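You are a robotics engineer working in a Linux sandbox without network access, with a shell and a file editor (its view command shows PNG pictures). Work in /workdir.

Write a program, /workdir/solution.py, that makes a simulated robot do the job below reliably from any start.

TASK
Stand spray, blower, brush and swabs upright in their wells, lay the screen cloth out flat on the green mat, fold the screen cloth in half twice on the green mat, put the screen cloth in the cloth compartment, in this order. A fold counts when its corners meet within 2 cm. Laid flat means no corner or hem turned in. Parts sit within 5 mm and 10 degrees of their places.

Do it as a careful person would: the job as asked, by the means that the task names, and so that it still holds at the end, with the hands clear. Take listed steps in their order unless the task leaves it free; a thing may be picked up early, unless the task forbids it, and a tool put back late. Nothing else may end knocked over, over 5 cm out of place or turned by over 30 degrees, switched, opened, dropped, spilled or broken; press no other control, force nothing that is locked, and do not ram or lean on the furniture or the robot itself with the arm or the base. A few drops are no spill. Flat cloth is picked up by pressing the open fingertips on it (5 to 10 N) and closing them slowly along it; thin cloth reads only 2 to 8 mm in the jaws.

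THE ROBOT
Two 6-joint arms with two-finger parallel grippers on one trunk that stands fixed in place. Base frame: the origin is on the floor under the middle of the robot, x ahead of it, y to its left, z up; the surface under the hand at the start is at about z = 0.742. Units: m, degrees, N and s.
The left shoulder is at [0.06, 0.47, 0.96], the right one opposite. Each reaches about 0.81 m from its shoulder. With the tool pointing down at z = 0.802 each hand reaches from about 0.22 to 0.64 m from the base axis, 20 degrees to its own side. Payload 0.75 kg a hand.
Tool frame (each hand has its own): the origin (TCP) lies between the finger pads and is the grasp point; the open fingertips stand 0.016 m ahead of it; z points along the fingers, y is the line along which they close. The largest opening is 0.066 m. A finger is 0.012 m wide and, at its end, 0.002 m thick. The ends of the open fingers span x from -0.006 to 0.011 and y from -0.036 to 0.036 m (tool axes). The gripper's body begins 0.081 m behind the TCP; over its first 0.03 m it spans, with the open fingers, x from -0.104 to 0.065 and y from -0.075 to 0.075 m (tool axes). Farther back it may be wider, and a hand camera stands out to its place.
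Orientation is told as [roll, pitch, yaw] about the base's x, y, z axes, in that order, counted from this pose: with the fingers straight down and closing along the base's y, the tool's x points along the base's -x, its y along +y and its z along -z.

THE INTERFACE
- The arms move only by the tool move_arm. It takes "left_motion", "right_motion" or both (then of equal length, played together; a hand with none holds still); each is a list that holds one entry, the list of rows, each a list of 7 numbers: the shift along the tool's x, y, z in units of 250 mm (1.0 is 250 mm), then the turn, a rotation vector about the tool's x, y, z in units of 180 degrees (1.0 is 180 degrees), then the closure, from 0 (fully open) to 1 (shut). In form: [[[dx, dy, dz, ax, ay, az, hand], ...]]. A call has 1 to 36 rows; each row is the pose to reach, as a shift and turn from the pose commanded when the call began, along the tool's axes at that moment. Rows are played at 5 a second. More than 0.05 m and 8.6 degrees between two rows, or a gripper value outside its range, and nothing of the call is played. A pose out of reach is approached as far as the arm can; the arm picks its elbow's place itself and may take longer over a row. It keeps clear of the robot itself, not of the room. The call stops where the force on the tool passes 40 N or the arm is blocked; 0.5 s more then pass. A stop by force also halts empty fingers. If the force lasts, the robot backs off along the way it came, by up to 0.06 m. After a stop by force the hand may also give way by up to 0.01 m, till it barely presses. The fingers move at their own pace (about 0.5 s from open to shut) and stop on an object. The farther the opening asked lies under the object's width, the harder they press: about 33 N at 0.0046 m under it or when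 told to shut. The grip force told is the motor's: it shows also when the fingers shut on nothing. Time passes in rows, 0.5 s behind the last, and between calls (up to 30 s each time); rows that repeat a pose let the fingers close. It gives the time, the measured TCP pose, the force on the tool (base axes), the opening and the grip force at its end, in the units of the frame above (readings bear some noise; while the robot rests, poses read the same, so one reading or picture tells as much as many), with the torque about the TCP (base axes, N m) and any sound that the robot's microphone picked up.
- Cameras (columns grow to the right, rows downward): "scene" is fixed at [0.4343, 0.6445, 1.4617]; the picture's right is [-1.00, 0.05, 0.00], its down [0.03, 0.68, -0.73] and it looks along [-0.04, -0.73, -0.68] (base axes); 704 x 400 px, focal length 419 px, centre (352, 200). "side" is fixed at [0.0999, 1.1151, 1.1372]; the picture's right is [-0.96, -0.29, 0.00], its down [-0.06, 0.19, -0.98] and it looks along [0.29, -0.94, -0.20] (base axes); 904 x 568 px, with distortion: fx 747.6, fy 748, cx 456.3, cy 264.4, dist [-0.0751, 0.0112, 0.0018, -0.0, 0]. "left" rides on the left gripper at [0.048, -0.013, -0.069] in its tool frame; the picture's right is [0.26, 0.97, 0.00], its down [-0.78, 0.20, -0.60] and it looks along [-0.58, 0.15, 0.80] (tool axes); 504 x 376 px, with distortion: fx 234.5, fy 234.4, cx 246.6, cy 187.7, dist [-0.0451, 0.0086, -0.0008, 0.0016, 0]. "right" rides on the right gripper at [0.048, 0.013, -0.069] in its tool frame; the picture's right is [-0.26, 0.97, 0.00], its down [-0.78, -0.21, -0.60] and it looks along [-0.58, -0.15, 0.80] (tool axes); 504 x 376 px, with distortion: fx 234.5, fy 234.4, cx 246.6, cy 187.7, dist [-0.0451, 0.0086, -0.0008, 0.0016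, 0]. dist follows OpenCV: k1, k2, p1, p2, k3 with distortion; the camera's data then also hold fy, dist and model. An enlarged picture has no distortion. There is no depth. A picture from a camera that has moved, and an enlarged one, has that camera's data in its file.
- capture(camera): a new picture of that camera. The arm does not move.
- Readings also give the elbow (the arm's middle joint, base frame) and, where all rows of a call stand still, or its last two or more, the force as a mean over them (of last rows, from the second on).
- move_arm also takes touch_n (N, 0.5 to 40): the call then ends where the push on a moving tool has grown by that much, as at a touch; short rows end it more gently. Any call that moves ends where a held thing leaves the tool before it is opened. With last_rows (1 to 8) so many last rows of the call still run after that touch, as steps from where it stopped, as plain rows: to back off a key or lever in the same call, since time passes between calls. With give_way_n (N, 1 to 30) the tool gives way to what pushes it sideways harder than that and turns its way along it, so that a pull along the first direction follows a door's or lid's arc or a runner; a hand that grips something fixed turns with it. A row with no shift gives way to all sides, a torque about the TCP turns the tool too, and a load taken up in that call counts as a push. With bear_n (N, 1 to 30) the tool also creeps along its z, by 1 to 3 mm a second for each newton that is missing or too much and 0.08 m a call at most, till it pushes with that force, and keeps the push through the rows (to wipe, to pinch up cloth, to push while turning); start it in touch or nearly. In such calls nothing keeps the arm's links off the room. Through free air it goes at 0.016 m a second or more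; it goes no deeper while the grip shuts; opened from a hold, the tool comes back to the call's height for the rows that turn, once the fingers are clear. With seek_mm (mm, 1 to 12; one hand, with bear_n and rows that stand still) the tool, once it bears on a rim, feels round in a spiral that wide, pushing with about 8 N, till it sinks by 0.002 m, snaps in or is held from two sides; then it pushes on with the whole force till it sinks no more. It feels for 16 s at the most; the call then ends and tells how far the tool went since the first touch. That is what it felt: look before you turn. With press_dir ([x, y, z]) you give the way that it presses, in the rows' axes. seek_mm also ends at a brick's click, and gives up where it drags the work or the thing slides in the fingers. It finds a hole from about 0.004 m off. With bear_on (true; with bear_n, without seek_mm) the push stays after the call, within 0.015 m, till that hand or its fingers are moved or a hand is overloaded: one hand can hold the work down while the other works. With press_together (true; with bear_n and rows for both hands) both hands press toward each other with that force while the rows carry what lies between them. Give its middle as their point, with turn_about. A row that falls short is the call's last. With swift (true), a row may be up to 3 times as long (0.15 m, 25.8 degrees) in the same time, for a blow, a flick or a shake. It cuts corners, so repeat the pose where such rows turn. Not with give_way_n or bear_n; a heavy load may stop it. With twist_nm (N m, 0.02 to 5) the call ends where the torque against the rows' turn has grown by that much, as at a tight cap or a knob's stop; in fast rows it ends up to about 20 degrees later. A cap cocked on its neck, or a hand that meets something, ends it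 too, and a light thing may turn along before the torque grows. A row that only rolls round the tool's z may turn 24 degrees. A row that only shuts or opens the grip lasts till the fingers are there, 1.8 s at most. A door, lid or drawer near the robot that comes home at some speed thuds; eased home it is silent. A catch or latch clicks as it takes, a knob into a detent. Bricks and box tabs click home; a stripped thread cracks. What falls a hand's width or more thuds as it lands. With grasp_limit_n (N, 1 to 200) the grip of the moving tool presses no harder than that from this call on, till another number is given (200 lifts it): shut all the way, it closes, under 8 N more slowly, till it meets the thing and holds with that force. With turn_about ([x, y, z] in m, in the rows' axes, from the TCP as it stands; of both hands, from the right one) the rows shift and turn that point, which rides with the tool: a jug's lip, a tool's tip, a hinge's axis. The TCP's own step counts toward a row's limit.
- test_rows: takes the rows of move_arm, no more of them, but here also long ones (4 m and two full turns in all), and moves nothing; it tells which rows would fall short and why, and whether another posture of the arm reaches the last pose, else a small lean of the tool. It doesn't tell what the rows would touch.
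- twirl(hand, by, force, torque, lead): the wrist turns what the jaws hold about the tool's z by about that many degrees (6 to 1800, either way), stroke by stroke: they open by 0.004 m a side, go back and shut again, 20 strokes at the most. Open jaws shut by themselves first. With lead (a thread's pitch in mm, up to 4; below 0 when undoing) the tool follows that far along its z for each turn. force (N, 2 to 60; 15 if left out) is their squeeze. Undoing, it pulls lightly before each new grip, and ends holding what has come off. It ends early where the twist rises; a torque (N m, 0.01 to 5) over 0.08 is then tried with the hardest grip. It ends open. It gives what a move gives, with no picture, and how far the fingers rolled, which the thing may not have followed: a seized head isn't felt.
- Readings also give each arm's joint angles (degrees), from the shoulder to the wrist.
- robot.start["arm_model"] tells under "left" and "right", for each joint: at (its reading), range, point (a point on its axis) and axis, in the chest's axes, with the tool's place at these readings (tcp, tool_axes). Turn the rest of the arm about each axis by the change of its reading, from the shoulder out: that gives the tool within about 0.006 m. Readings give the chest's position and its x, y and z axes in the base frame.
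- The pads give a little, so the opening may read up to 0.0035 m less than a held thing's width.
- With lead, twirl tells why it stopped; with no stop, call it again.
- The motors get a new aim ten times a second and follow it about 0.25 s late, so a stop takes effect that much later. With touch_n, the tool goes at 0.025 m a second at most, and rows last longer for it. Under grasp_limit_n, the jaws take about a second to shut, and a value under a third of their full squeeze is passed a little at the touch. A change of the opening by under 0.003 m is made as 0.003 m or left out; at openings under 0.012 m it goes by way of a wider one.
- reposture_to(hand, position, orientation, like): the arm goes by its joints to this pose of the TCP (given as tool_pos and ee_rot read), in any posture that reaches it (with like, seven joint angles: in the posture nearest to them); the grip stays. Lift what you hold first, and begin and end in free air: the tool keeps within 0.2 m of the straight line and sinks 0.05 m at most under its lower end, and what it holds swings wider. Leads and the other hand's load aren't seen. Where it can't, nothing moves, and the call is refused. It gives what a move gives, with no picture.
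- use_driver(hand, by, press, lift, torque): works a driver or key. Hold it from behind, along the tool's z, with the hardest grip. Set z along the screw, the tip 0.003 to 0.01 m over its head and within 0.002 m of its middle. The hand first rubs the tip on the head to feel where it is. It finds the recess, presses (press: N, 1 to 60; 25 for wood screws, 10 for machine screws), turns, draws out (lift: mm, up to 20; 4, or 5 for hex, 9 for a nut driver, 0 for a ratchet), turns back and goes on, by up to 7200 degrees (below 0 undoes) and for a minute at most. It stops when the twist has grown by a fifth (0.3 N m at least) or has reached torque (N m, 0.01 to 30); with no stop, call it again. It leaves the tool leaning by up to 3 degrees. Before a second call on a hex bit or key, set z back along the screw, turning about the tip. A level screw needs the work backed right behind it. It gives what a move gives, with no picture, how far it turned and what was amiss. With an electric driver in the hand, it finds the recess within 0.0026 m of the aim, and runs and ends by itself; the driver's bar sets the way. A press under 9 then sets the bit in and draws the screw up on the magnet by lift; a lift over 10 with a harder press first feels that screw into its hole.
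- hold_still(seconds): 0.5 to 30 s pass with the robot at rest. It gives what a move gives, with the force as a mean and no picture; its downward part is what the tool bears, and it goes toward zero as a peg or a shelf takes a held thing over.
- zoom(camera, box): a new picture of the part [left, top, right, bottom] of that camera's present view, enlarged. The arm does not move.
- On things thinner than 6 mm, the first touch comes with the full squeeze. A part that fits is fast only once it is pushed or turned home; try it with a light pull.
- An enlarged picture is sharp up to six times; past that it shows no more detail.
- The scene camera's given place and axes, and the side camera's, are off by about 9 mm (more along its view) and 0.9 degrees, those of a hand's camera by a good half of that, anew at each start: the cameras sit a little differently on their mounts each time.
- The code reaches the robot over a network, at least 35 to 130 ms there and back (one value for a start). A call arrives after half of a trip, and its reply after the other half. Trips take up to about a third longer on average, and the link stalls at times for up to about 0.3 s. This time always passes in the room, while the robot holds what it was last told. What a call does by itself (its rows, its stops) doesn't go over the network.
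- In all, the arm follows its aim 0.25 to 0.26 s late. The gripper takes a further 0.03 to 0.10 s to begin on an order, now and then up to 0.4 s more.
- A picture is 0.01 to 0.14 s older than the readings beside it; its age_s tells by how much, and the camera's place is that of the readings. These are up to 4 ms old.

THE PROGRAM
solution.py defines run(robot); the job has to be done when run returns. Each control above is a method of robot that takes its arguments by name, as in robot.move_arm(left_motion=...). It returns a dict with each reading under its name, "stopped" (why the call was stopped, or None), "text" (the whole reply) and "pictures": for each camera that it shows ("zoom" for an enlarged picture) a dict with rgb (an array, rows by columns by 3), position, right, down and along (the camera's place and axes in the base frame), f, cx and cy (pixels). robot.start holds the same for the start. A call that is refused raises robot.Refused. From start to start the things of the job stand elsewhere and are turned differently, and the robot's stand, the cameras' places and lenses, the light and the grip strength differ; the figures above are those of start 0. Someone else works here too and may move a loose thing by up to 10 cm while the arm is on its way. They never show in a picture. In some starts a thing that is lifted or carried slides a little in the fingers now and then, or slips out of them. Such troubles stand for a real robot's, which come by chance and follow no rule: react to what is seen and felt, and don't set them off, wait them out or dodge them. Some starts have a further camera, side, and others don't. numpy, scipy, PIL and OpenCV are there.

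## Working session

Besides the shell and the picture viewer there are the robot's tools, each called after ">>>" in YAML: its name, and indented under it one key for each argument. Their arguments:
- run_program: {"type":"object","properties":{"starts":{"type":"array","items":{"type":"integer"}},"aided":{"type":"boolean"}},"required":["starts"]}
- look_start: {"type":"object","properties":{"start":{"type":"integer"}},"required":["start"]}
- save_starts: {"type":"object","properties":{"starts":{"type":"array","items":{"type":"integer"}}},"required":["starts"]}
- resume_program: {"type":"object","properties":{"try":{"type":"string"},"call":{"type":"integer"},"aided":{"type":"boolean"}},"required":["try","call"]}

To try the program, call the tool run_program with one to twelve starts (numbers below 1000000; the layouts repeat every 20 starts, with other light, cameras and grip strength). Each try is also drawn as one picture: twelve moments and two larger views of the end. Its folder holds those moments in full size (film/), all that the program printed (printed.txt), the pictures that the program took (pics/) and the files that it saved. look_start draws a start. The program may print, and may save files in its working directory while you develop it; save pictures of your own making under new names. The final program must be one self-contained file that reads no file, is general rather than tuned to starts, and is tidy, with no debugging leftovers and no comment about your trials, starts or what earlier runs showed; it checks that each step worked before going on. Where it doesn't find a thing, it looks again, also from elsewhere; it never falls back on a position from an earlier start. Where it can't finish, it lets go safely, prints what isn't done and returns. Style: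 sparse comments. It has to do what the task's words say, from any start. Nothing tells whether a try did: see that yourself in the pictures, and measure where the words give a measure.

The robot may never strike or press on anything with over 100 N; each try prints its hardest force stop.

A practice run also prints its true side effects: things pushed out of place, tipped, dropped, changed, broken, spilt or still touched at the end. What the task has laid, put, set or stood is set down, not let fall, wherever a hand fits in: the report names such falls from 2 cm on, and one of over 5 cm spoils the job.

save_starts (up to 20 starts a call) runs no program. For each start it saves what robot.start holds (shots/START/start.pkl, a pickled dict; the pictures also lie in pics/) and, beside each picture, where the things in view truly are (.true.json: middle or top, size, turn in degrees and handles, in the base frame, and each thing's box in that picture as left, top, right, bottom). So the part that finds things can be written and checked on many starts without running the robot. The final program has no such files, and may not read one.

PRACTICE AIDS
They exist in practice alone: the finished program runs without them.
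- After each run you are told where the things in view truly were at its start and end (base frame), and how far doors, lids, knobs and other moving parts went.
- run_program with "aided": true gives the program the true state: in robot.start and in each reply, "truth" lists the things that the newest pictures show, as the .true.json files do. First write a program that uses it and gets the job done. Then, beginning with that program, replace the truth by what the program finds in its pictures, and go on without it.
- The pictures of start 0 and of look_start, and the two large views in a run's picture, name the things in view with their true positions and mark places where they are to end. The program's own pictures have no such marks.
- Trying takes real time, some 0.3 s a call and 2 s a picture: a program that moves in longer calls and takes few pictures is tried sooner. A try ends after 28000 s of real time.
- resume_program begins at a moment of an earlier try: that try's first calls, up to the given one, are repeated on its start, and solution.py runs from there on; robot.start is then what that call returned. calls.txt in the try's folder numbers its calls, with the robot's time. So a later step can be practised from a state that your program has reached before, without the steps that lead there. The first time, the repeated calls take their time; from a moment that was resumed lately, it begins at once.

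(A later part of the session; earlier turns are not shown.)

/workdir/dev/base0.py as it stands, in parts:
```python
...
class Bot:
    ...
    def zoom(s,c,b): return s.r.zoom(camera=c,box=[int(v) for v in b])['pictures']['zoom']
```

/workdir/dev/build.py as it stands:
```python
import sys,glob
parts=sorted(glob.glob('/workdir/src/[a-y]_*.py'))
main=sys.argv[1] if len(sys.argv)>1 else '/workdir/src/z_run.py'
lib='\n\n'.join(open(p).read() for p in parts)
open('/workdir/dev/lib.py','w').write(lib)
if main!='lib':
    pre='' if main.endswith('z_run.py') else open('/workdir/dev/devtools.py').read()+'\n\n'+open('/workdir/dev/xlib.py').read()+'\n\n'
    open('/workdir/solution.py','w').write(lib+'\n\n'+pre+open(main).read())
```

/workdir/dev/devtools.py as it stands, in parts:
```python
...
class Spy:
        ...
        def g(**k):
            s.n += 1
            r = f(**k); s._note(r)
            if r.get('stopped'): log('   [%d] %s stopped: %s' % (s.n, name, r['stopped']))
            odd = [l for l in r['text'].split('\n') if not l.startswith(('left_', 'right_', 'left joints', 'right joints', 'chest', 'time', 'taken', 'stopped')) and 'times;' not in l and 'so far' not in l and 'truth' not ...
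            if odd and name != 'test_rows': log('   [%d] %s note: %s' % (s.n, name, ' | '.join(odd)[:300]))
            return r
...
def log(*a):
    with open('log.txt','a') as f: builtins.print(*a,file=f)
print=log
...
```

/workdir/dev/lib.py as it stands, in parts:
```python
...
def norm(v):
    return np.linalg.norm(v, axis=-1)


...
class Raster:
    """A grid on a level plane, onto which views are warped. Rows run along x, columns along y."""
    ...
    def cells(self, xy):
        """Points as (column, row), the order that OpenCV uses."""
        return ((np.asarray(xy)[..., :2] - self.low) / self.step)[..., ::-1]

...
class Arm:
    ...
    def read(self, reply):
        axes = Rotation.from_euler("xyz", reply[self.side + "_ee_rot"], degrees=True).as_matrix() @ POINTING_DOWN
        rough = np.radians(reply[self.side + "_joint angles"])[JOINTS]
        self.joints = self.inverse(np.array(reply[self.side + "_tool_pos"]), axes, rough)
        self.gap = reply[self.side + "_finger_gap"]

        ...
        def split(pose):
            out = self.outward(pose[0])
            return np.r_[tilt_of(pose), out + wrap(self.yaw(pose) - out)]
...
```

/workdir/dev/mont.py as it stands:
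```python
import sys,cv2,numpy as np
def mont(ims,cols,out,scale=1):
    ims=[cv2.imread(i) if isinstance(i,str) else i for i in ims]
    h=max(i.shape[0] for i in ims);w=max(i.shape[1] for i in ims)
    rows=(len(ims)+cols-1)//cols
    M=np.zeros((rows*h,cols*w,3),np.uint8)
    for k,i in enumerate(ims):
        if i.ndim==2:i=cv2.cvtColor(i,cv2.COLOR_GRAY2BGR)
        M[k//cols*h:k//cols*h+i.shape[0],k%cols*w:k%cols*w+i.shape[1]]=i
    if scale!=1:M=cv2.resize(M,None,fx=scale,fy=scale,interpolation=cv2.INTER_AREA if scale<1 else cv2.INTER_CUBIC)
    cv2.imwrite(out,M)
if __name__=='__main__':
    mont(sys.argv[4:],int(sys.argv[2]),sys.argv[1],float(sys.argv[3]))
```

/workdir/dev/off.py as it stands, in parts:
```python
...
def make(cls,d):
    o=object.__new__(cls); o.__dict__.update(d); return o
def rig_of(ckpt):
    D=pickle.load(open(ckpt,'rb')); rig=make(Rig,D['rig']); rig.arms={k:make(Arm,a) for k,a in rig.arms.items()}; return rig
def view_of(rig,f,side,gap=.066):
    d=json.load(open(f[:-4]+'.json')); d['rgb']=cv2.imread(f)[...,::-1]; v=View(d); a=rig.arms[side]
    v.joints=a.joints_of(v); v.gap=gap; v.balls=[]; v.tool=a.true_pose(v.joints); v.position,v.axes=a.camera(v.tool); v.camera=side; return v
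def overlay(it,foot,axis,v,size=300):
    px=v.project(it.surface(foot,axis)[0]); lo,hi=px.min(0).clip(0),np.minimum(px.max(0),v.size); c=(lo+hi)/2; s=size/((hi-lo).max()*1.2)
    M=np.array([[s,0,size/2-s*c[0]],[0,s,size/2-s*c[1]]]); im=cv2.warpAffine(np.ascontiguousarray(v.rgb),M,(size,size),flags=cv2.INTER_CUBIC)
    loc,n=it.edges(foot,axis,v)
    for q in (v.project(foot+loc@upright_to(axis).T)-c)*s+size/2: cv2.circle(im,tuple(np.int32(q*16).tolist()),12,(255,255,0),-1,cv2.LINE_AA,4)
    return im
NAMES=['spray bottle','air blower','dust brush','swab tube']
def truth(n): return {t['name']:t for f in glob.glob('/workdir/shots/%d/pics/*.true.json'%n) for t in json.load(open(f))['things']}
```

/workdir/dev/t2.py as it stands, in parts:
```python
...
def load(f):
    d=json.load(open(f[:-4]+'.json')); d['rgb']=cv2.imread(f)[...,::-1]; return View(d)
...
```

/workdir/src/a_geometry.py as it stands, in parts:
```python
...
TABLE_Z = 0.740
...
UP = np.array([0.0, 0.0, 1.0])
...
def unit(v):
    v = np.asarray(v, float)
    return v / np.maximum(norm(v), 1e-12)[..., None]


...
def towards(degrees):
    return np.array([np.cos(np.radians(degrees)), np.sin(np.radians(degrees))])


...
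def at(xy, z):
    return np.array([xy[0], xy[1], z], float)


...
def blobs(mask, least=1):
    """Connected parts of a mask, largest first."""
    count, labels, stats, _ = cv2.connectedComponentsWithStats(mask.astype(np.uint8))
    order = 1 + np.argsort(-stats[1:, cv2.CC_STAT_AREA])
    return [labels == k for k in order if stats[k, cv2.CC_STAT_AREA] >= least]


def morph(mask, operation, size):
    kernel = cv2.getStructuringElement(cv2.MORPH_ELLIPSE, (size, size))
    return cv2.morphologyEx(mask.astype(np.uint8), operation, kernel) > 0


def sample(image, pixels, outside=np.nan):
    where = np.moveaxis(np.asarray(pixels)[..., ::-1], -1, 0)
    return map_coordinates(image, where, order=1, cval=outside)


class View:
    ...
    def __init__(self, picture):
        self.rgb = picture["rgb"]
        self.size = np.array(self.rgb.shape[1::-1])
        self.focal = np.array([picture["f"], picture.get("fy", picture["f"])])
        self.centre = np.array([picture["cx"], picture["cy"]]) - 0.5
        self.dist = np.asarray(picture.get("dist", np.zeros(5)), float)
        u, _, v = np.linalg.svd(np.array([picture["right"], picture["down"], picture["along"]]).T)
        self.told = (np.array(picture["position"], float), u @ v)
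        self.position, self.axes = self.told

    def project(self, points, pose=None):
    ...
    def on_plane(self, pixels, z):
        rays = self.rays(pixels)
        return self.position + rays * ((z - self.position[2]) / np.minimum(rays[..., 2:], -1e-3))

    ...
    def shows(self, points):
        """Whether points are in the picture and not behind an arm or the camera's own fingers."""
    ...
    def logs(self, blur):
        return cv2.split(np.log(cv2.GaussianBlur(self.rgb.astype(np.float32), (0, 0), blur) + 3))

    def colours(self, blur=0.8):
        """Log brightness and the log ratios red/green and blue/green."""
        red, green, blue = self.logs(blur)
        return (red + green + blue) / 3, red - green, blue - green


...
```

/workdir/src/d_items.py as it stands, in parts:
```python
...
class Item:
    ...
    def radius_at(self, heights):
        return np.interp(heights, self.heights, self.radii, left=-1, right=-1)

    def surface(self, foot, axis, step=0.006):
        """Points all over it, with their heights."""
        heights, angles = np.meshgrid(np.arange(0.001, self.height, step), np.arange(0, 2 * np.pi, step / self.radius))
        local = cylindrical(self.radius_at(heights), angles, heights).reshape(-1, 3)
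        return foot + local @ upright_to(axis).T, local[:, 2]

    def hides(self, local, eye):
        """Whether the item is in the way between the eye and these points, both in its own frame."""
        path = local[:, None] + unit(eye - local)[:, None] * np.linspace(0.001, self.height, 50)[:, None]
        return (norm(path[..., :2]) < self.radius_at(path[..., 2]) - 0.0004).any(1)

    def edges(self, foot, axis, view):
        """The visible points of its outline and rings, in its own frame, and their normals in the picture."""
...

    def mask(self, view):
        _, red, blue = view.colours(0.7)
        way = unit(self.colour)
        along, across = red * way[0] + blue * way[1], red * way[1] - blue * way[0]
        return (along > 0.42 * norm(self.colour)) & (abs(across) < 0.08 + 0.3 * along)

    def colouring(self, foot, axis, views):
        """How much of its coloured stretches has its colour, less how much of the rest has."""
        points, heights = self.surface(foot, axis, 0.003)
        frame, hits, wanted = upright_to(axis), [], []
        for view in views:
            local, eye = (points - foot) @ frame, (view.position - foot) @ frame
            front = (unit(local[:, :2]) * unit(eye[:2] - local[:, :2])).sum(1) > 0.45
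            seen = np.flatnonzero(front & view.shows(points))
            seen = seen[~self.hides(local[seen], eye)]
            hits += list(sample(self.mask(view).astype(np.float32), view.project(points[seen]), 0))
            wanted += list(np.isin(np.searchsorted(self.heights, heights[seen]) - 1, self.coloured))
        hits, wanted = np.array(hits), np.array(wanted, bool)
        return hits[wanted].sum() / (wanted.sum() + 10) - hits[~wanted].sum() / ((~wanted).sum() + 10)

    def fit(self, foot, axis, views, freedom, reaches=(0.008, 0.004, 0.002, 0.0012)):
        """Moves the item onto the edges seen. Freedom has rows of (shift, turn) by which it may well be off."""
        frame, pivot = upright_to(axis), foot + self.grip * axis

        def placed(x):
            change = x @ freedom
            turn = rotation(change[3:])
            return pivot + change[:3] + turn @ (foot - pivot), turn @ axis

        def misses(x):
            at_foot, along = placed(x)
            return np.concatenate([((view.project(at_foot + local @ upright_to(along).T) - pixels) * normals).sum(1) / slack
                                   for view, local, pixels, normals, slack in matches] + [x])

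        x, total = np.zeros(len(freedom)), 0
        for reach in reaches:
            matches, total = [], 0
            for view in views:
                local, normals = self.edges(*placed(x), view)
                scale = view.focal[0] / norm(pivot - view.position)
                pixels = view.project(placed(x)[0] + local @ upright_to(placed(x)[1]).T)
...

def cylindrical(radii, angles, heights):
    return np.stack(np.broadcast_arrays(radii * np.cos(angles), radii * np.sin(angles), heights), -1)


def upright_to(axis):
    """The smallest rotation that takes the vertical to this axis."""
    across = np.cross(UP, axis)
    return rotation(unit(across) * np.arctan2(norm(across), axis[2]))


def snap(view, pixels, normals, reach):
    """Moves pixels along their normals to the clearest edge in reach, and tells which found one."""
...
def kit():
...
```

```bash
cd /workdir; for f in x9 x10 x13 x14 x15; do echo "#### $f"; cat dev/$f.py; done; cat dev/t4.py dev/sheet.py; ls shots/0 shots/0/pics; python3 -c "
import json
d=json.load(open('shots/0/pics/'+sorted(__import__('os').listdir('shots/0/pics'))[2]))
print(json.dumps(d)[:3000])"
```

```text
#### x9
def run(robot):
  try:
    rig,th=adopt(robot,'/workdir/runs/011_start17/cal.ckpt',125); mat=th['mat']; L,R=rig.arms['left'],rig.arms['right']
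    let_go(rig)
    for k,(inner,zrel,fwd) in enumerate([(.025,.006,0),(.025,.025,0),(.025,.006,.03)]):
        sheet=see_cloth(rig,mat.point([-.02,.04])); note('look',rig,sheet)
        pair=[min(sheet.vertices,key=lambda v:v.point@[1,-sg]+.03*v.flaw) for sg in (1,-1)]
        sp={s:edge_spot(v,w.point-v.point,inner,.05) for s,v,w in zip(HANDS,pair,pair[::-1])}
        poses={s:any_level(rig.arms[s],*sp[s]) for s in HANDS}
        yaw={s:rig.arms[s].yaw(poses[s]) for s in HANDS}; yaw={s:90*np.sign(y) for s,y in yaw.items()}
        pinch2(rig,poses,.05); forces(rig,'pinched')
        half=min(.125,norm(sp['left'][0]-sp['right'][0])/2); yc=-.1; ys={'left':yc+half,'right':yc-half}
        key=lambda x,z:{s:a.reach(np.array([x,ys[s],z]),yaw[s],ahead=TIP) for s,a in rig.arms.items()}
        carry(rig,**{s:[raised(poses[s],.06),key(.36,1.05)[s]] for s in HANDS})
        box=np.array([[x,y,z] for x in (.32,.4) for y in (-.28,.08) for z in (.74,1.08)])
        forces(rig,'up'); rig.press('right',2,rows=15,way=np.array([0,-1.,0])); forces(rig,'stretch'); note('taut',rig,pts=box)
        half=(tip_of(L.pose)[1]-tip_of(R.pose)[1])/2-.001; ys={'left':yc+half,'right':yc-half}
        carry(rig,**key(.235,1.035))
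        carry(rig,speed=.14,**{s:[key(.30,1.005)[s],key(.54,.79)[s],key(.575,MAT_Z+zrel)[s]] for s in HANDS}); forces(rig,'laid'); note('laid',rig)
        rig.jaws(dict.fromkeys(HANDS,.03),3)
        if fwd: rig.move(speed=.08,**key(.575+fwd,MAT_Z+.004))
        rig.lift(*HANDS)
    note('end',rig,see_cloth(rig,mat.point([-.02,.04]))); checkpoint('end',rig,mat=mat)
  except Exception: log(traceback.format_exc())
#### x10
def run(robot):
  try:
    rig,th=adopt(robot,'/workdir/runs/011_start17/cal.ckpt',176); mat=th['mat']; L,R=rig.arms['left'],rig.arms['right']
    sheet=see_cloth(rig,mat.point([-.02,.0])); note('look',rig,sheet)
    near=[min(sheet.vertices,key=lambda v:v.point@[1,-sg]+.03*v.flaw) for sg in (1,-1)]
    far=[min(sheet.vertices,key=lambda v:v.point@[-1,-sg]+.03*v.flaw) for sg in (1,-1)]
    log([v.point for v in near+far])
    sp={s:edge_spot(v,w.point-v.point,.022,.044) for s,v,w in zip(HANDS,near,near[::-1])}
    poses={s:any_level(rig.arms[s],*sp[s]) for s in HANDS}
    pinch2(rig,poses,.044); rig.jaws(dict.fromkeys(HANDS,0.0),2); forces(rig,'pinched')
    routes={}
    for s,a,b in zip(HANDS,near,far):
        arm=rig.arms[s]; yaw=arm.yaw(poses[s]); start=sp[s][0]; way=unit(b.point-a.point)
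        side=(start-a.point)@left_of(way)*left_of(way)
        end=b.point+side-way*.02
        routes[s]=[arm.reach(at(start+(end-start)*k,MAT_Z+z),yaw,ahead=TIP) for k,z in ((.1,.04),(.42,.125),(.58,.125),(.93,.04),(1,.018))]
    carry(rig,speed=.1,**{s:r[:3] for s,r in routes.items()}); note('mid',rig)
    carry(rig,speed=.1,**{s:r[3:] for s,r in routes.items()}); rig.settle(*HANDS); forces(rig,'over'); note('over',rig)
    rig.jaws(dict.fromkeys(HANDS,.03),3); rig.lift(*HANDS)
    sheet=see_cloth(rig,mat.point([.04,.0]),distance=.4); note('half',rig,sheet); checkpoint('half',rig,mat=mat)
    rig.park('left')
    c=sheet.box.corners(); a=(c[0]+c[1])/2; b=(c[2]+c[3])/2; way=unit(b-a); log(a,b)
    pose=any_level(R,a+way*.003,bearing(way))
    pinch2(rig,{'right':pose},.05); rig.jaws({'right':0.0},2); forces(rig,'pinched')
    yaw=R.yaw(pose); start=a+way*.003; end=b-way*.022
    r=[R.reach(at(start+(end-start)*k,MAT_Z+z),yaw,ahead=TIP) for k,z in ((.1,.04),(.42,.125),(.58,.125),(.93,.04),(1,.018))]
    box=np.array([[x,y,z] for x in (.42,.62) for y in (-.27,.06) for z in (.74,.88)])
    carry(rig,speed=.1,right=r[:3]); note('mid',rig,pts=box)
    carry(rig,speed=.1,right=r[3:4]); note('mid',rig,pts=box)
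    carry(rig,speed=.1,right=r[4:]); rig.settle('right'); forces(rig,'over'); note('over',rig,pts=box)
    rig.jaws({'right':.03},3); rig.lift('right')
    sheet=see_cloth(rig,mat.point([.04,.07]),distance=.35); note('quarter',rig,sheet); checkpoint('quarter',rig,mat=mat)
  except Exception: log(traceback.format_exc())
#### x13
def run(robot):
  try:
    rig,th=restore('/workdir/runs/019_start17/half.ckpt',robot); mat=th['mat']; L,R=rig.arms['left'],rig.arms['right']
    opening,dx,tilt=[(.05,0.0,3),(.038,.005,3),(.044,.022,3)][variant()]; out=.006; force=7
    rig.park('left')
    a=np.array([.515+dx,-.254]); b=np.array([.507+dx,.040]); way=unit(b-a)
    start=a+way*(opening/2-out)
    pose=any_level(R,start,bearing(way)); t=tip_of(pose); ax=rotation([np.radians(tilt),0,0])@pose[1]; pose=(t-TIP*ax[:,2],ax)
    touch(rig,'right',pose,opening,force); scoop(rig,'right',way,opening/2,force)
    start=tip_of(R.pose)[:2]; depth=(start-a)@way; log('depth',depth)
    yaw=R.yaw(pose); end=b-way*depth
    r=[R.reach(at(start+(end-start)*k,MAT_Z+z),yaw,ahead=TIP) for k,z in ((.1,.04),(.42,.11),(.58,.11),(.93,.045),(1,.025))]
    box=np.array([[x,y,z] for x in (.42,.62) for y in (-.27,.06) for z in (.74,.88)])
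    carry(rig,speed=.1,right=r[:3]); note('mid',rig,pts=box)
    carry(rig,speed=.1,right=r[3:]); forces(rig,'over'); note('over',rig,pts=box)
    rig.jaws({'right':.045},3); rig.lift('right')
    sheet=see_cloth(rig,mat.point([.04,.07]),['right'],distance=.35); note('quarter',rig,sheet); checkpoint('quarter',rig,mat=mat)
    rig.park('right'); note('end',rig,pts=np.array([[x,y,.75] for x in (.42,.62) for y in (-.13,.06)]))
  except Exception: log(traceback.format_exc())
#### x14
def run(robot):
  try:
    rig,th=restore('/workdir/runs/028_start17/quarter.ckpt',robot); mat=th['mat']; L,R=rig.arms['left'],rig.arms['right']
    v=variant()
    sheet=see_cloth(rig,mat.point([.04,.07]),['right'],distance=.35); c=sheet.box.corners(); a=(c[0]+c[1])/2; way=unit(c[3]-c[0]); log(c)
    yaw=scoop_at(rig,'right',a,way,.05); s=tip_of(R.pose); depth=(s[:2]-a)@way; log(depth)
    P=lambda x,y,z:R.reach(np.array([x,y,z]),yaw,ahead=TIP)
    ye=-.455-.076+depth
    box=np.array([[x,y,z] for x in (.29,.49) for y in (-.56,-.33) for z in (.74,.88)])
    if v==0:
        carry(rig,speed=.1,right=[P(s[0],s[1],.79),P(s[0],s[1]+.04,.87),P(s[0],s[1]+.04,.93)]); note('up',rig)
        carry(rig,speed=.12,right=[P(.386,-.395,.93),P(.386,-.395,.885)]); note('hung',rig,pts=box)
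        carry(rig,speed=.08,right=[P(.386,-.42,.85),P(.386,ye+.015,.79),P(.386,ye,.77)]); note('laid',rig,pts=box)
    else:
        carry(rig,speed=.1,right=[P(s[0],s[1],.78),P(.386,-.2,.82),P(.386,-.33,.83)]); note('up',rig)
        carry(rig,speed=.08,right=[P(.386,-.44,.83)]); note('hung',rig,pts=box)
        carry(rig,speed=.08,right=[P(.386,ye,.80),P(.386,ye,.77)]); note('laid',rig,pts=box)
    rig.jaws({'right':.04},3); rig.lift('right')
    rig.move(right=rig.vantage('right',np.array([.386,-.455,.744]),.3)); save('n09_hand.png',rig.look('right').rgb); note('end',rig,pts=box)
  except Exception: log(traceback.format_exc())
#### x15
NAMES=['spray bottle','air blower','dust brush','swab tube']
def run(robot):
  try:
    n=which_start(); rig,th=restore('/workdir/runs/011_start%d/cal.ckpt'%n,robot); mat=th['mat']; L,R=rig.arms['left'],rig.arms['right']
    T={t['name']:t for f in __import__('glob').glob('/workdir/shots/%d/pics/*.true.json'%n) for t in __import__('json').load(open(f))['things']}
    V={}
    def keep(k,v): V[k]=v.__dict__; save(k+'.png',v.rgb)
    for k,nm in enumerate(NAMES):
        c=np.array(T[nm]['centre']); box=c+np.array(list(itertools.product((-.025,.025),(-.025,.025),(-.06,.06))))
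        p=[np.array([.47,.30,.84]),np.array([.46,.39,.84]),np.array([.5,.29,.84]),np.array([.44,.33,.84])][k]
        ax=facing(bearing(c-p),62); pose=(p,ax); log(L.can(pose))
        if k==0: rig.move(left=raised(pose,.12))
        rig.move(left=pose); keep('d%d'%k,rig.look_at('left',box,1.0))
    rig.move(left=raised(pose,.15))
    for k,nm in enumerate(NAMES):
        c=np.array(T[nm]['centre']); box=c+np.array(list(itertools.product((-.025,.025),(-.025,.025),(-.06,.06))))
        yaw=L.outward(c)-70; ax=facing(yaw,20); pose=(c-ax@(L.mount[0]+.24*unit([-.42,0,1])),ax)
        if not L.can(pose): pose=L.reach(pose[0],yaw)
        rig.move(left=pose); keep('e%d'%k,rig.look_at('left',box,1.0))
    rig.park('left')
    rig.move(right=R.reach(np.array([.42,-.1,.85]),60,least=55))
    for k,nm in enumerate(NAMES):
        c=np.array(T[nm]['centre']); box=c+np.array(list(itertools.product((-.025,.025),(-.025,.025),(-.06,.06))))
        keep('f%d'%k,rig.look_at('right',box,1.0))
    pickle.dump((V,T),open('views.pkl','wb'))
  except Exception: log(traceback.format_exc())
import sys,pickle; sys.path.insert(0,'/workdir/dev')
from lib import *
class Fake: pass
def fake(n):
    r=Fake(); r.start=pickle.load(open(f'/workdir/shots/{n}/start.pkl','rb')); return Rig(r)
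if __name__=='__main__':
    rig=fake(0); out=[]
    for side in HANDS:
        v=View(rig.robot.start['pictures'][side]); a=rig.arms[side]
        v.tool=a.forward(a.joints)[:2]; v.gap=a.gap; v.balls=[]
        px=np.moveaxis(np.indices(v.rgb.shape[:2]),0,-1)[...,::-1]
        f=v.shows(v.position+v.rays(px)*.4); im=v.rgb.copy(); im[~f]=im[~f]//2+np.array([0,0,110],np.uint8); out.append(im)
    v=View(rig.robot.start['pictures']['scene']); v.tool=None; v.balls=[b for a in rig.arms.values() for b in a.bulk()]
    px=np.moveaxis(np.indices(v.rgb.shape[:2]),0,-1)[...,::-1]
    f=v.shows(v.position+v.rays(px)*1); im=v.rgb.copy(); im[~f]=im[~f]//2+np.array([0,0,110],np.uint8); out.append(im[:376])
    cv2.imwrite('/workdir/tmp/m1.png',np.hstack(out)[...,::-1])
    for side,spots in SURVEY.items():
        a=rig.arms[side]
        for dx,dy,z,lean,spin in spots:
            p=at(np.array([.46,-.12])+[dx,dy],z); pose=a.reach(p,a.outward(p)+spin,least=lean,most=55)
            print(side,lean,pose and round(np.degrees(np.arccos(-pose[1][2,2]))),pose and np.degrees(a.joints_for(pose,a.zero)).round())
        pose=rig.vantage(side,np.array([.44,-.1,.742]),.48); print(pose[0],np.degrees(a.joints_for(pose,a.zero)).round())
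import sys,glob,cv2,numpy as np
# sheet.py out cols height globs...
out,cols,h=sys.argv[1],int(sys.argv[2]),int(sys.argv[3]); ims=[]
for g in sys.argv[4:]:
    for f in sorted(glob.glob(g)):
        im=cv2.imread(f); w=int(h*1.2); k=h/im.shape[0]; im=cv2.resize(im,None,fx=k,fy=k,interpolation=cv2.INTER_AREA)[:h]
        if im.shape[1]>w: c=(im.shape[1]-w)//2; im=im[:,c:c+w]
        t=np.zeros((h,w,3),np.uint8); t[:im.shape[0],:im.shape[1]]=im
        p=f.split('/'); cv2.putText(t,p[-2].split('_')[-1][5:]+' '+p[-1][:-4],(3,h-5),0,.45,(255,255,255),1); ims.append(t)
while len(ims)%cols: ims.append(ims[0]*0)
cv2.imwrite(out,np.vstack([np.hstack(ims[i:i+cols]) for i in range(0,len(ims),cols)]))
shots/0:
pics
start.pkl

shots/0/pics:
000_left.json
000_left.png
000_left.true.json
000_right.json
000_right.png
000_right.true.json
000_scene.json
000_scene.png
000_scene.true.json
000_side.json
000_side.png
000_side.true.json
{"time_s": 0.0, "things": [{"name": "spray bottle", "centre": [0.667, 0.201, 0.799], "size": [0.034, 0.034, 0.118], "yaw": -78.0, "tilt": 0, "foot_top_z": [0.74, 0.858], "box": [190, 220, 212, 286]}, {"name": "air blower", "centre": [0.616, 0.315, 0.802], "size": [0.046, 0.046, 0.125], "yaw": 141.0, "tilt": 0, "foot_top_z": [0.74, 0.865], "box": [257, 207, 285, 275]}, {"name": "dust brush", "centre": [0.564, 0.133, 0.795], "size": [0.023, 0.023, 0.111], "yaw": -72.0, "tilt": 0, "foot_top_z": [0.74, 0.851], "box": [143, 172, 174, 236]}, {"name": "swab tube", "centre": [0.46, 0.172, 0.784], "size": [0.028, 0.028, 0.088], "yaw": -87.0, "tilt": 0, "foot_top_z": [0.74, 0.828], "box": [179, 110, 208, 164]}, {"name": "screen cloth", "centre": [0.347, 0.143, 0.762], "corners": [[0.318, 0.245, 0.741], [0.356, 0.049, 0.774], [0.434, 0.079, 0.757], [0.33, 0.258, 0.763]],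 "top_z": 0.809, "own_corners": [[0.318, 0.245, 0.741], [0.346, 0.139, 0.741], [0.427, 0.106, 0.752], [0.297, 0.167, 0.741]], "lies_open": 0.21, "box": [56, -11, 299, 92]}, {"name": "green mat", "top": [0.46, -0.12, 0.742], "size": [0.396, 0.376], "yaw": 90.0}, {"name": "cloth compartment", "top": [0.386, -0.455, 0.744], "size": [0.196, 0.194], "yaw": -90.0}, {"name": "network lead", "centre": [0.376, 0.45, 0.743], "corners": [[0.287, 0.477, 0.742], [0.286, 0.43, 0.742], [0.489, 0.421, 0.747], [0.489, 0.479, 0.747]], "top_z": 0.748, "box": [352, 10, 482, 172]}, {"name": "network plug", "centre": [0.512, 0.421, 0.747], "size": [0.016, 0.014, 0.051], "yaw": -90.0, "tilt": 90, "foot_top_z": [0.74, 0.754], "box": [342, 165, 357, 182]}, {"name": "kit case", "centre": [0.42, -0.455, 0.754], "size": [0.204, 0.27, 0.028], "yaw": -90.0, "tilt": 0, "foot_top_z": [0.74, 0.768]}, {"name": "network plug", "centre": [0.512, 0.479, 0.747], "size": [0.016, 0.014, 0.051], "yaw": -90.0, "tilt": 90, "foot_top_z": [0.74, 0.754], "box": [367, 171, 387, 194]}, {"name": "sound plug", "centre": [0.513, 0.546, 0.745], "size": [0.011, 0.011, 0.052], "yaw": -90.0, "tilt": 90, "foot_top_z": [0.74, 0.751], "box": [398, 175, 419, 199]}, {"name": "sound lead", "centre": [0.376, 0.575, 0.743], "corners": [[0.285, 0.597, 0.742], [0.282, 0.557, 0.742], [0.489, 0.546, 0.745], [0.489, 0.604, 0.745]], "top_z": 0.746, "box": [414, 59, 509, 182]}]}
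```

View /workdir/start0/pics/000_scene.png

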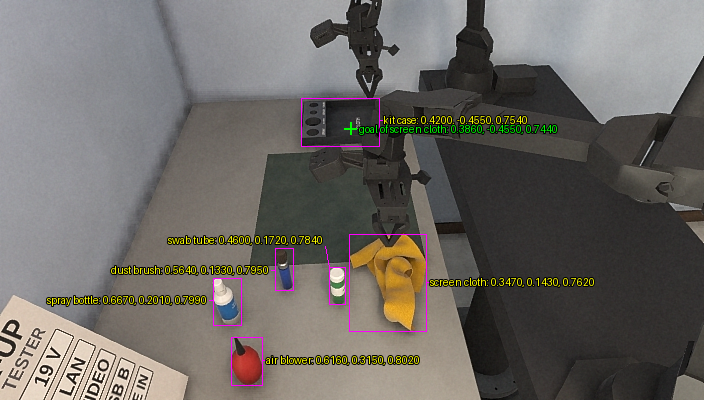

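```bash
cd /workdir; cat > dev/t10.py <<'E'
from off import *
out=[]
for n in range(20):
    T=truth(n); g=Raster((.2,-.1),(.82,.55),.0022); im=np.full(g.shape+(3,),200,np.uint8); P=lambda p:tuple(int(round(a)) for a in g.cells(p))
    m=T['green mat']['top']; cv2.rectangle(im,P(np.array(m[:2])-[.188,.198]),P(np.array(m[:2])+[.188,.198]),(60,110,60),-1)
    c=T['screen cloth']; cv2.fillPoly(im,[cv2.convexHull(np.int32([P(q) for q in c['corners']+c['own_corners']]))],(230,180,30))
    row=[]
    for nm,col in zip(NAMES,[(0,120,255),(255,0,0),(0,0,120),(0,180,0)]):
        t=T[nm]; cv2.circle(im,P(t['centre']),int(t['size'][0]/2/.0022),col,-1); row.append((round(t['centre'][0],2),round(t['centre'][1],2),t['tilt']))
    pts=np.array([T[nm]['centre'][:2] for nm in NAMES]); D=norm(pts[:,None]-pts)+np.eye(4)
    print(n,row,'min d %.3f'%D.min(),'cloth',c['centre'][:2],c['top_z'])
    cv2.circle(im,P(np.array([.06,.47])),int(.59/.0022),(0,0,0),1); cv2.circle(im,P(np.array([.06,-.47])),int(.59/.0022),(0,0,0),1)
    im=np.ascontiguousarray(im[::-1,::-1]); cv2.putText(im,str(n),(3,15),0,.5,(0,0,0),1); im[0]=0; im[:,0]=0
    out.append(im)
cv2.imwrite('tmp/m1.png',np.vstack([np.hstack(out[i:i+5]) for i in range(0,20,5)])[...,::-1])
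E
python3 dev/build.py lib; python3 dev/t10.py
```

```text
0 [(0.67, 0.2, 0), (0.62, 0.32, 0), (0.56, 0.13, 0), (0.46, 0.17, 0)] min d 0.111 cloth [0.347, 0.143] 0.809
1 [(0.47, 0.31, 0), (0.62, 0.13, 0), (0.5, 0.11, 0), (0.6, 0.2, 0)] min d 0.074 cloth [0.379, 0.17] 0.811
2 [(0.62, 0.3, 0), (0.56, 0.18, 0), (0.47, 0.15, 0), (0.47, 0.26, 0)] min d 0.093 cloth [0.406, 0.124] 0.802
3 [(0.59, 0.41, 0), (0.56, 0.25, 0), (0.55, 0.14, 0), (0.59, 0.33, 0)] min d 0.076 cloth [0.371, 0.138] 0.819
4 [(0.54, 0.2, 0), (0.7, 0.21, 0), (0.56, 0.13, 0), (0.65, 0.37, 0)] min d 0.076 cloth [0.386, 0.252] 0.8
5 [(0.61, 0.29, 0), (0.39, 0.34, 0), (0.47, 0.13, 0), (0.62, 0.22, 0)] min d 0.073 cloth [0.353, 0.117] 0.796
6 [(0.51, 0.25, 0), (0.67, 0.18, 0), (0.54, 0.13, 0), (0.48, 0.16, 0)] min d 0.068 cloth [0.394, 0.191] 0.8
7 [(0.42, 0.34, 0), (0.54, 0.23, 0), (0.64, 0.11, 0), (0.66, 0.19, 0)] min d 0.088 cloth [0.325, 0.168] 0.791
8 [(0.53, 0.25, 0), (0.44, 0.36, 0), (0.54, 0.12, 0), (0.48, 0.11, 0)] min d 0.065 cloth [0.305, 0.168] 0.791
9 [(0.47, 0.3, 0), (0.52, 0.18, 0), (0.51, 0.11, 0), (0.6, 0.19, 0)] min d 0.066 cloth [0.349, 0.184] 0.794
10 [(0.55, 0.28, 0), (0.53, 0.16, 0), (0.63, 0.13, 0), (0.47, 0.2, 0)] min d 0.069 cloth [0.342, 0.166] 0.812
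11 [(0.43, 0.21, 0), (0.68, 0.13, 0), (0.47, 0.13, 0), (0.68, 0.29, 0)] min d 0.094 cloth [0.357, 0.145] 0.79
12 [(0.67, 0.18, 0), (0.53, 0.23, 0), (0.54, 0.17, 0), (0.41, 0.36, 0)] min d 0.066 cloth [0.33, 0.152] 0.804
13 [(0.57, 0.37, 0), (0.57, 0.26, 0), (0.54, 0.13, 0), (0.36, 0.33, 0)] min d 0.103 cloth [0.361, 0.106] 0.796
14 [(0.66, 0.14, 0), (0.47, 0.33, 0), (0.49, 0.15, 0), (0.44, 0.17, 0)] min d 0.056 cloth [0.331, 0.176] 0.802
15 [(0.43, 0.23, 0), (0.63, 0.35, 0), (0.52, 0.13, 0), (0.54, 0.34, 0)] min d 0.088 cloth [0.365, 0.125] 0.806
16 [(0.74, 0.25, 0), (0.59, 0.17, 0), (0.51, 0.14, 0), (0.47, 0.22, 0)] min d 0.089 cloth [0.407, 0.225] 0.801
17 [(0.65, 0.2, 0), (0.55, 0.25, 0), (0.5, 0.13, 0), (0.59, 0.38, 0)] min d 0.103 cloth [0.372, 0.136] 0.823
18 [(0.7, 0.27, 0), (0.53, 0.19, 0), (0.55, 0.11, 0), (0.5, 0.31, 0)] min d 0.077 cloth [0.332, 0.182] 0.811
19 [(0.52, 0.18, 0), (0.65, 0.25, 0), (0.44, 0.14, 0), (0.66, 0.36, 0)] min d 0.085 cloth [0.344, 0.152] 0.795
```

View /workdir/tmp/m1.png

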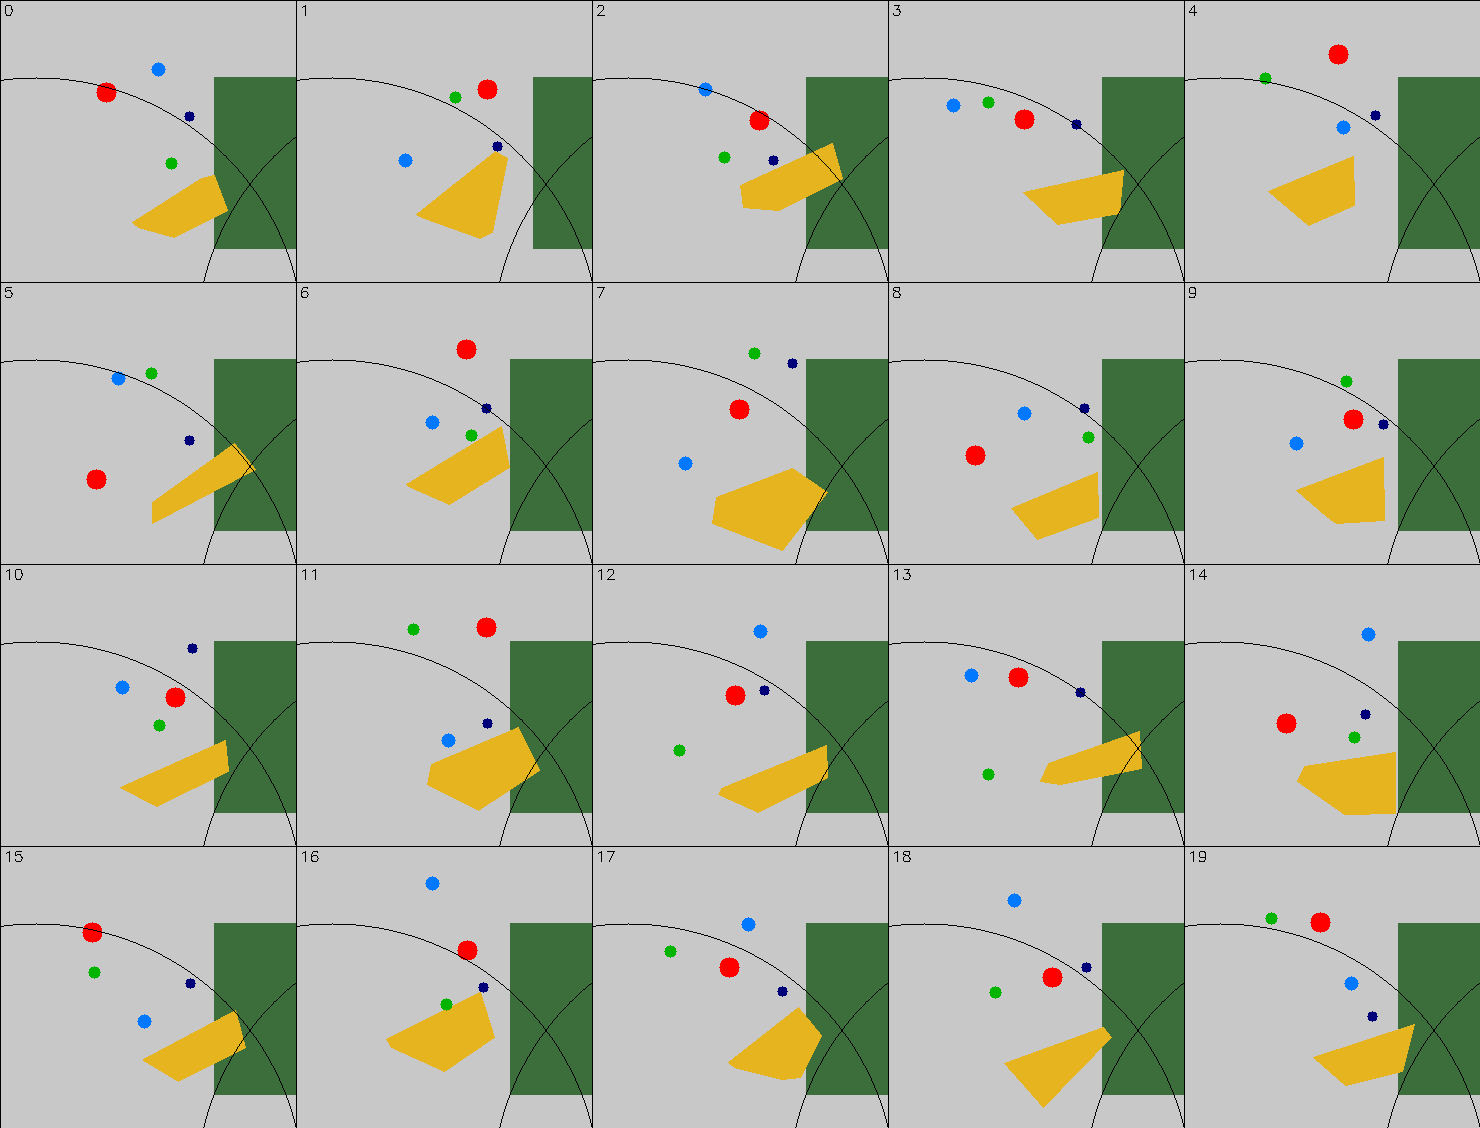

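```bash
cd /workdir; ls runs/032_start0 runs/033_start0 runs/011_start0/pics | head -80; python3 dev/mont.py tmp/m1.png 2 0.7 runs/032_start0/c0.png runs/032_start0/c1.png; python3 -c "
import cv2;print(cv2.imread('/workdir/runs/032_start0/c0.png').shape)"
```

```text
runs/011_start0/pics:
000_left.json
000_left.png
000_right.json
000_right.png
000_scene.json
000_scene.png
000_side.json
000_side.png
006_scene.json
006_scene.png
008_right.json
008_right.png
011_right.json
011_right.png
013_right.json
013_right.png
015_right.json
015_right.png
018_right.json
018_right.png
020_right.json
020_right.png
022_right.json
022_right.png
025_right.json
025_right.png
028_right.json
028_right.png
030_right.json
030_right.png
034_left.json
034_left.png
037_left.json
037_left.png
039_left.json
039_left.png
042_left.json
042_left.png
044_left.json
044_left.png
046_left.json
046_left.png
049_left.json
049_left.png
051_left.json
051_left.png
054_left.json
054_left.png
056_left.json
056_left.png
059_scene.json
059_scene.png
060_zoom.json
060_zoom.png
062_left.json
062_left.png
063_right.json
063_right.png
064_zoom.json
064_zoom.png
076_left.json
076_left.png
077_zoom.json
077_zoom.png
083_left.json
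083_left.png
084_right.json
084_right.png
085_zoom.json
085_zoom.png
101_left.json
101_left.png
102_right.json
102_right.png
103_zoom.json
103_zoom.png
116_left.json
116_left.png
117_right.json
(376, 504, 3)
```

View /workdir/tmp/m1.png

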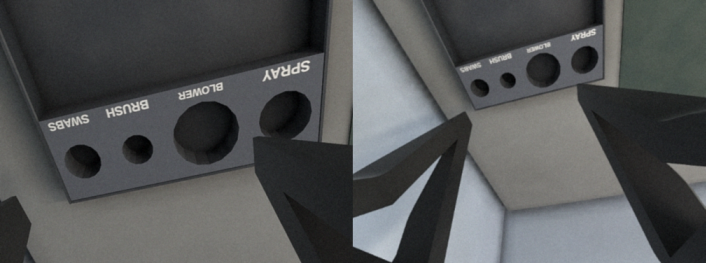

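```bash
cd /workdir; python3 - <<'E'
import re
s=open('src/d_items.py').read()
a=s.index('    def mask(self, view):'); b=s.index('def cylindrical')
new='''    def mask(self, view):
        _, red, blue = view.colours(0.7)
        way = unit(self.colour)
        along, across = red * way[0] + blue * way[1], red * way[1] - blue * way[0]
        return (along > 0.42 * norm(self.colour)) & (abs(across) < 0.08 + 0.3 * along)

    def skin(self, foot, axis, view):
        """The visible points of its surface, in its own frame, and which of them have its colour."""
        frame = upright_to(axis)
        local, eye = self.surface(np.zeros(3), UP, 0.004), (view.position - foot) @ frame
        local = local[(unit(local[:, :2]) * unit(eye[:2] - local[:, :2])).sum(1) > 0.35]
        local = local[view.shows(foot + local @ frame.T) & ~self.hides(local, eye)]
        return local, np.isin(np.searchsorted(self.heights, local[:, 2]) - 1, self.coloured)

    def colouring(self, foot, axis, views):
        """How much of its coloured stretches has its colour, less how much of the rest and the surroundings has."""
        hits, wanted, beside = [], [], []
        for view in views:
            mask, frame = self.mask(view).astype(np.float32), upright_to(axis)
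            local, coloured = self.skin(foot, axis, view)
            hits += list(sample(mask, view.project(foot + local @ frame.T), 0))
            wanted += list(coloured)
            across = unit(np.cross(axis, view.position - foot)) * (self.radius + 0.009)
            spine = foot + np.linspace(0, self.height, 10)[:, None] * axis
            beside += list(sample(mask, view.project(np.r_[spine + across, spine - across]), 0))
        hits, wanted = np.array(hits), np.array(wanted, bool)
        return hits[wanted].sum() / (wanted.sum() + 8) - hits[~wanted].sum() / ((~wanted).sum() + 8) - np.mean(beside)

    def moved(self, foot, axis, changes):
        """Its foot and frame after shifts and turns about the place where it is gripped."""
        turns, pivot = Rotation.from_rotvec(changes[..., 3:]).as_matrix(), foot + self.grip * axis
        return pivot + changes[..., :3] + turns @ (foot - pivot), turns @ upright_to(axis)

    def search(self, foot, axis, views, freedom):
        """Tries places all around for the one that best suits the colours and edges seen."""
        best, random = np.zeros(len(freedom)), np.random.default_rng(0)
        for spread, blur in ((1.0, 0.003), (0.4, 0.0015), (0.15, 0.0008)):
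            tries = np.r_[[best], best + spread * random.normal(size=(250, len(best)))]
            feet, frames = self.moved(foot, axis, tries @ freedom)
            score = -0.01 * (tries ** 2).sum(1)
            for view in views:
                def pixels(local):
                    own = local @ upright_to(frames[0, :, 2]).T @ frames[0]
                    return view.project(feet[:, None] + own @ frames.transpose(0, 2, 1))
                size = max(0.8, blur * view.focal[0] / norm(foot - view.position))
                local, coloured = self.skin(feet[0], frames[0, :, 2], view)
                hits = sample(gaussian_filter(self.mask(view).astype(np.float32), size), pixels(local), 0)
                score += hits @ np.where(coloured, 1 / (coloured.sum() + 8), -1 / ((~coloured).sum() + 8))
                local, normals = self.edges(feet[0], frames[0, :, 2], view)
                middle = pixels(local)
                step = norm(np.stack([np.nan_to_num(sample(c, middle + size * normals) - sample(c, middle - size * normals))
                                      for c in view.logs(size)], -1))
                score += 2 * (step / (step + 0.2)).sum(1) / (len(local) + 15)
            best = tries[score.argmax()]
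        return best

    def fit(self, foot, axis, views, freedom):
        """Its foot and axis as seen, and how well they suit. Freedom has rows of (shift, turn) that it may be off by."""
        def misses(x):
            at_foot, frame = self.moved(foot, axis, x @ freedom)
            return np.concatenate([((view.project(at_foot + local @ upright_to(frame[:, 2]).T) - pixels) * normals).sum(1) / slack
                                   for view, local, pixels, normals, slack in matches] + [x])

        x = self.search(foot, axis, views, freedom)
        for reach in (0.003, 0.002, 0.0012):
            at_foot, frame = self.moved(foot, axis, x @ freedom)
            matches = []
            for view in views:
                local, normals = self.edges(at_foot, frame[:, 2], view)
                scale = view.focal[0] / norm(at_foot - view.position)
                pixels = view.project(at_foot + local @ upright_to(frame[:, 2]).T)
                pixels, found = snap(view, pixels, normals, max(reach * scale, 2.5))
                matches.append((view, local[found], pixels[found], normals[found], max(reach * scale / 2.5, 0.8)))
            x = least_squares(misses, x, loss="cauchy", max_nfev=12).x
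        foot, frame = self.moved(foot, axis, x @ freedom)
        return foot, frame[:, 2], self.colouring(foot, frame[:, 2], views)

    def guesses(self, views):
        """Places, standing or lying, that patches of its colour suggest; the likeliest first."""
        found = []
        for view in views:
            for part in blobs(morph(self.mask(view), cv2.MORPH_OPEN, 3), 12)[:6]:
                pixel = np.argwhere(part).mean(0)[::-1]
                for axis in [UP] + [at(towards(angle), 0) for angle in range(0, 360, 20)]:
                    middle = view.on_plane(pixel, TABLE_Z + (self.middle if axis[2] else self.radius))
                    if 0.2 < middle[0] < 0.9 and -0.8 < middle[1] < 0.7:
                        foot = middle - self.middle * axis
                        found.append((self.colouring(foot, axis, views) + 0.05 * axis[2], foot, axis))
        return [guess[1:] for guess in sorted(found, key=lambda guess: -guess[0]) if guess[0] > 0.2]


'''
s=s[:a]+new+s[b:]
s=s.replace('''        """Points all over it, with their heights."""
        heights, angles = np.meshgrid(np.arange(0.001, self.height, step), np.arange(0, 2 * np.pi, step / self.radius))
        local = cylindrical(self.radius_at(heights), angles, heights).reshape(-1, 3)
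        return foot + local @ upright_to(axis).T, local[:, 2]''','''        heights, angles = np.meshgrid(np.arange(0.001, self.height, step), np.arange(0, 2 * np.pi, step / self.radius))
        return foot + cylindrical(self.radius_at(heights), angles, heights).reshape(-1, 3) @ upright_to(axis).T''')
open('src/d_items.py','w').write(s)
s=open('src/a_geometry.py').read()
s=s.replace('''        return cv2.split(np.log(cv2.GaussianBlur(self.rgb.astype(np.float32), (0, 0), blur) + 3))''','''        if blur not in self.blurred:
            self.blurred[blur] = cv2.split(np.log(cv2.GaussianBlur(self.rgb.astype(np.float32), (0, 0), blur) + 3))
        return self.blurred[blur]''').replace('''        self.rgb = picture["rgb"]
''','''        self.rgb, self.blurred = picture["rgb"], {}
''')
open('src/a_geometry.py','w').write(s)
s=open('dev/off.py').read().replace("it.surface(foot,axis)[0]","it.surface(foot,axis)").replace("o.__dict__.update(d); return o","o.__dict__.update(d); o.blurred={}; return o")
open('dev/off.py','w').write(s)
E
cat > dev/t8.py <<'E'
from off import *
T=truth(0); rig=rig_of("runs/011_start0/cal.ckpt"); F=sorted(glob.glob("runs/033_start0/pics/*zoom.png"))[1:]
V,_=pickle.load(open('runs/032_start0/views.pkl','rb')); V={k:make(View,d) for k,d in V.items()}
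out=[]
for k,(n,it) in enumerate(zip(NAMES,kit())):
    foot=at(np.array(T[n]['centre'][:2]),.74); vs=[V['a%d'%k],view_of(rig,F[4+k],'left'),view_of(rig,F[k],'left'),V['b0']]; row=[]
    for v in vs:
        t=time.time(); f,a,s=it.fit(foot+[.005,.005,0],UP,[v],np.eye(6)[:3]*[[.008],[.008],[.003]]); print(n,((f-foot)*1000).round(1),round(s,2),round(time.time()-t,2)); row.append(overlay(it,f,a,v))
    f,a,s=it.fit(foot,UP,vs,np.eye(6)[:3]*.008); print('ALL',((f-foot)*1000).round(1),round(s,2))
    t=time.time(); G=it.guesses([V['b0'],V['b1']]); print('guess',len(G),G[0][0]-foot,G[0][1],time.time()-t)
    out.append(np.vstack(row[:3]))
cv2.imwrite('tmp/m1.png',np.hstack(out)[...,::-1])
E
python3 dev/build.py lib; python3 dev/t8.py
```

```text
spray bottle [-6.5  3.9 -1.5] 0.61 0.21
spray bottle [-4.9  3.  -3.8] 0.0 0.12
spray bottle [ 1.7 -1.   2.7] 0.84 0.16
spray bottle [-1.5  2.8 -4.6] 0.74 0.13
ALL [-5.   3.4 -3.8] 0.67
guess 35 [ 0.0409 -0.0118  0.017 ] [-0.9397  0.342   0.    ] 1.7119457721710205
air blower [-5.4  2.9 -4.7] 0.96 0.15
air blower [-5.4  2.4 -4.3] 0.97 0.19
air blower [0.8 0.3 1.1] 0.97 0.2
air blower [-0.2  2.9 -7.3] 0.9 0.14
ALL [-5.5  2.9 -4. ] 0.89
guess 38 [-0.0418  0.005   0.023 ] [1. 0. 0.] 0.7094295024871826
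dust brush [-3.3  1.7 -4.9] 0.5 0.17
dust brush [-5.6  0.3 -5.1] 0.77 0.19
dust brush [-2.7 -0.   0.6] 0.88 0.18
dust brush [ 12.6  -9.  -12.5] 0.78 0.16
ALL [-4.8  3.1  0.3] 0.75
guess 79 [-0.0098  0.0064  0.    ] [0. 0. 1.] 2.3567988872528076
swab tube [-4.9  2.6 -2.4] 0.54 0.16
swab tube [-5.9  1.6 -1.9] 0.78 0.18
swab tube [-3.4  2.4  0.9] 0.77 0.18
swab tube [-5.5  2.8 -1.5] 0.76 0.15
ALL [-5.5  3.1 -0.1] 0.75
guess 5 [-0.0113  0.008   0.    ] [0. 0. 1.] 1.1947317123413086
```

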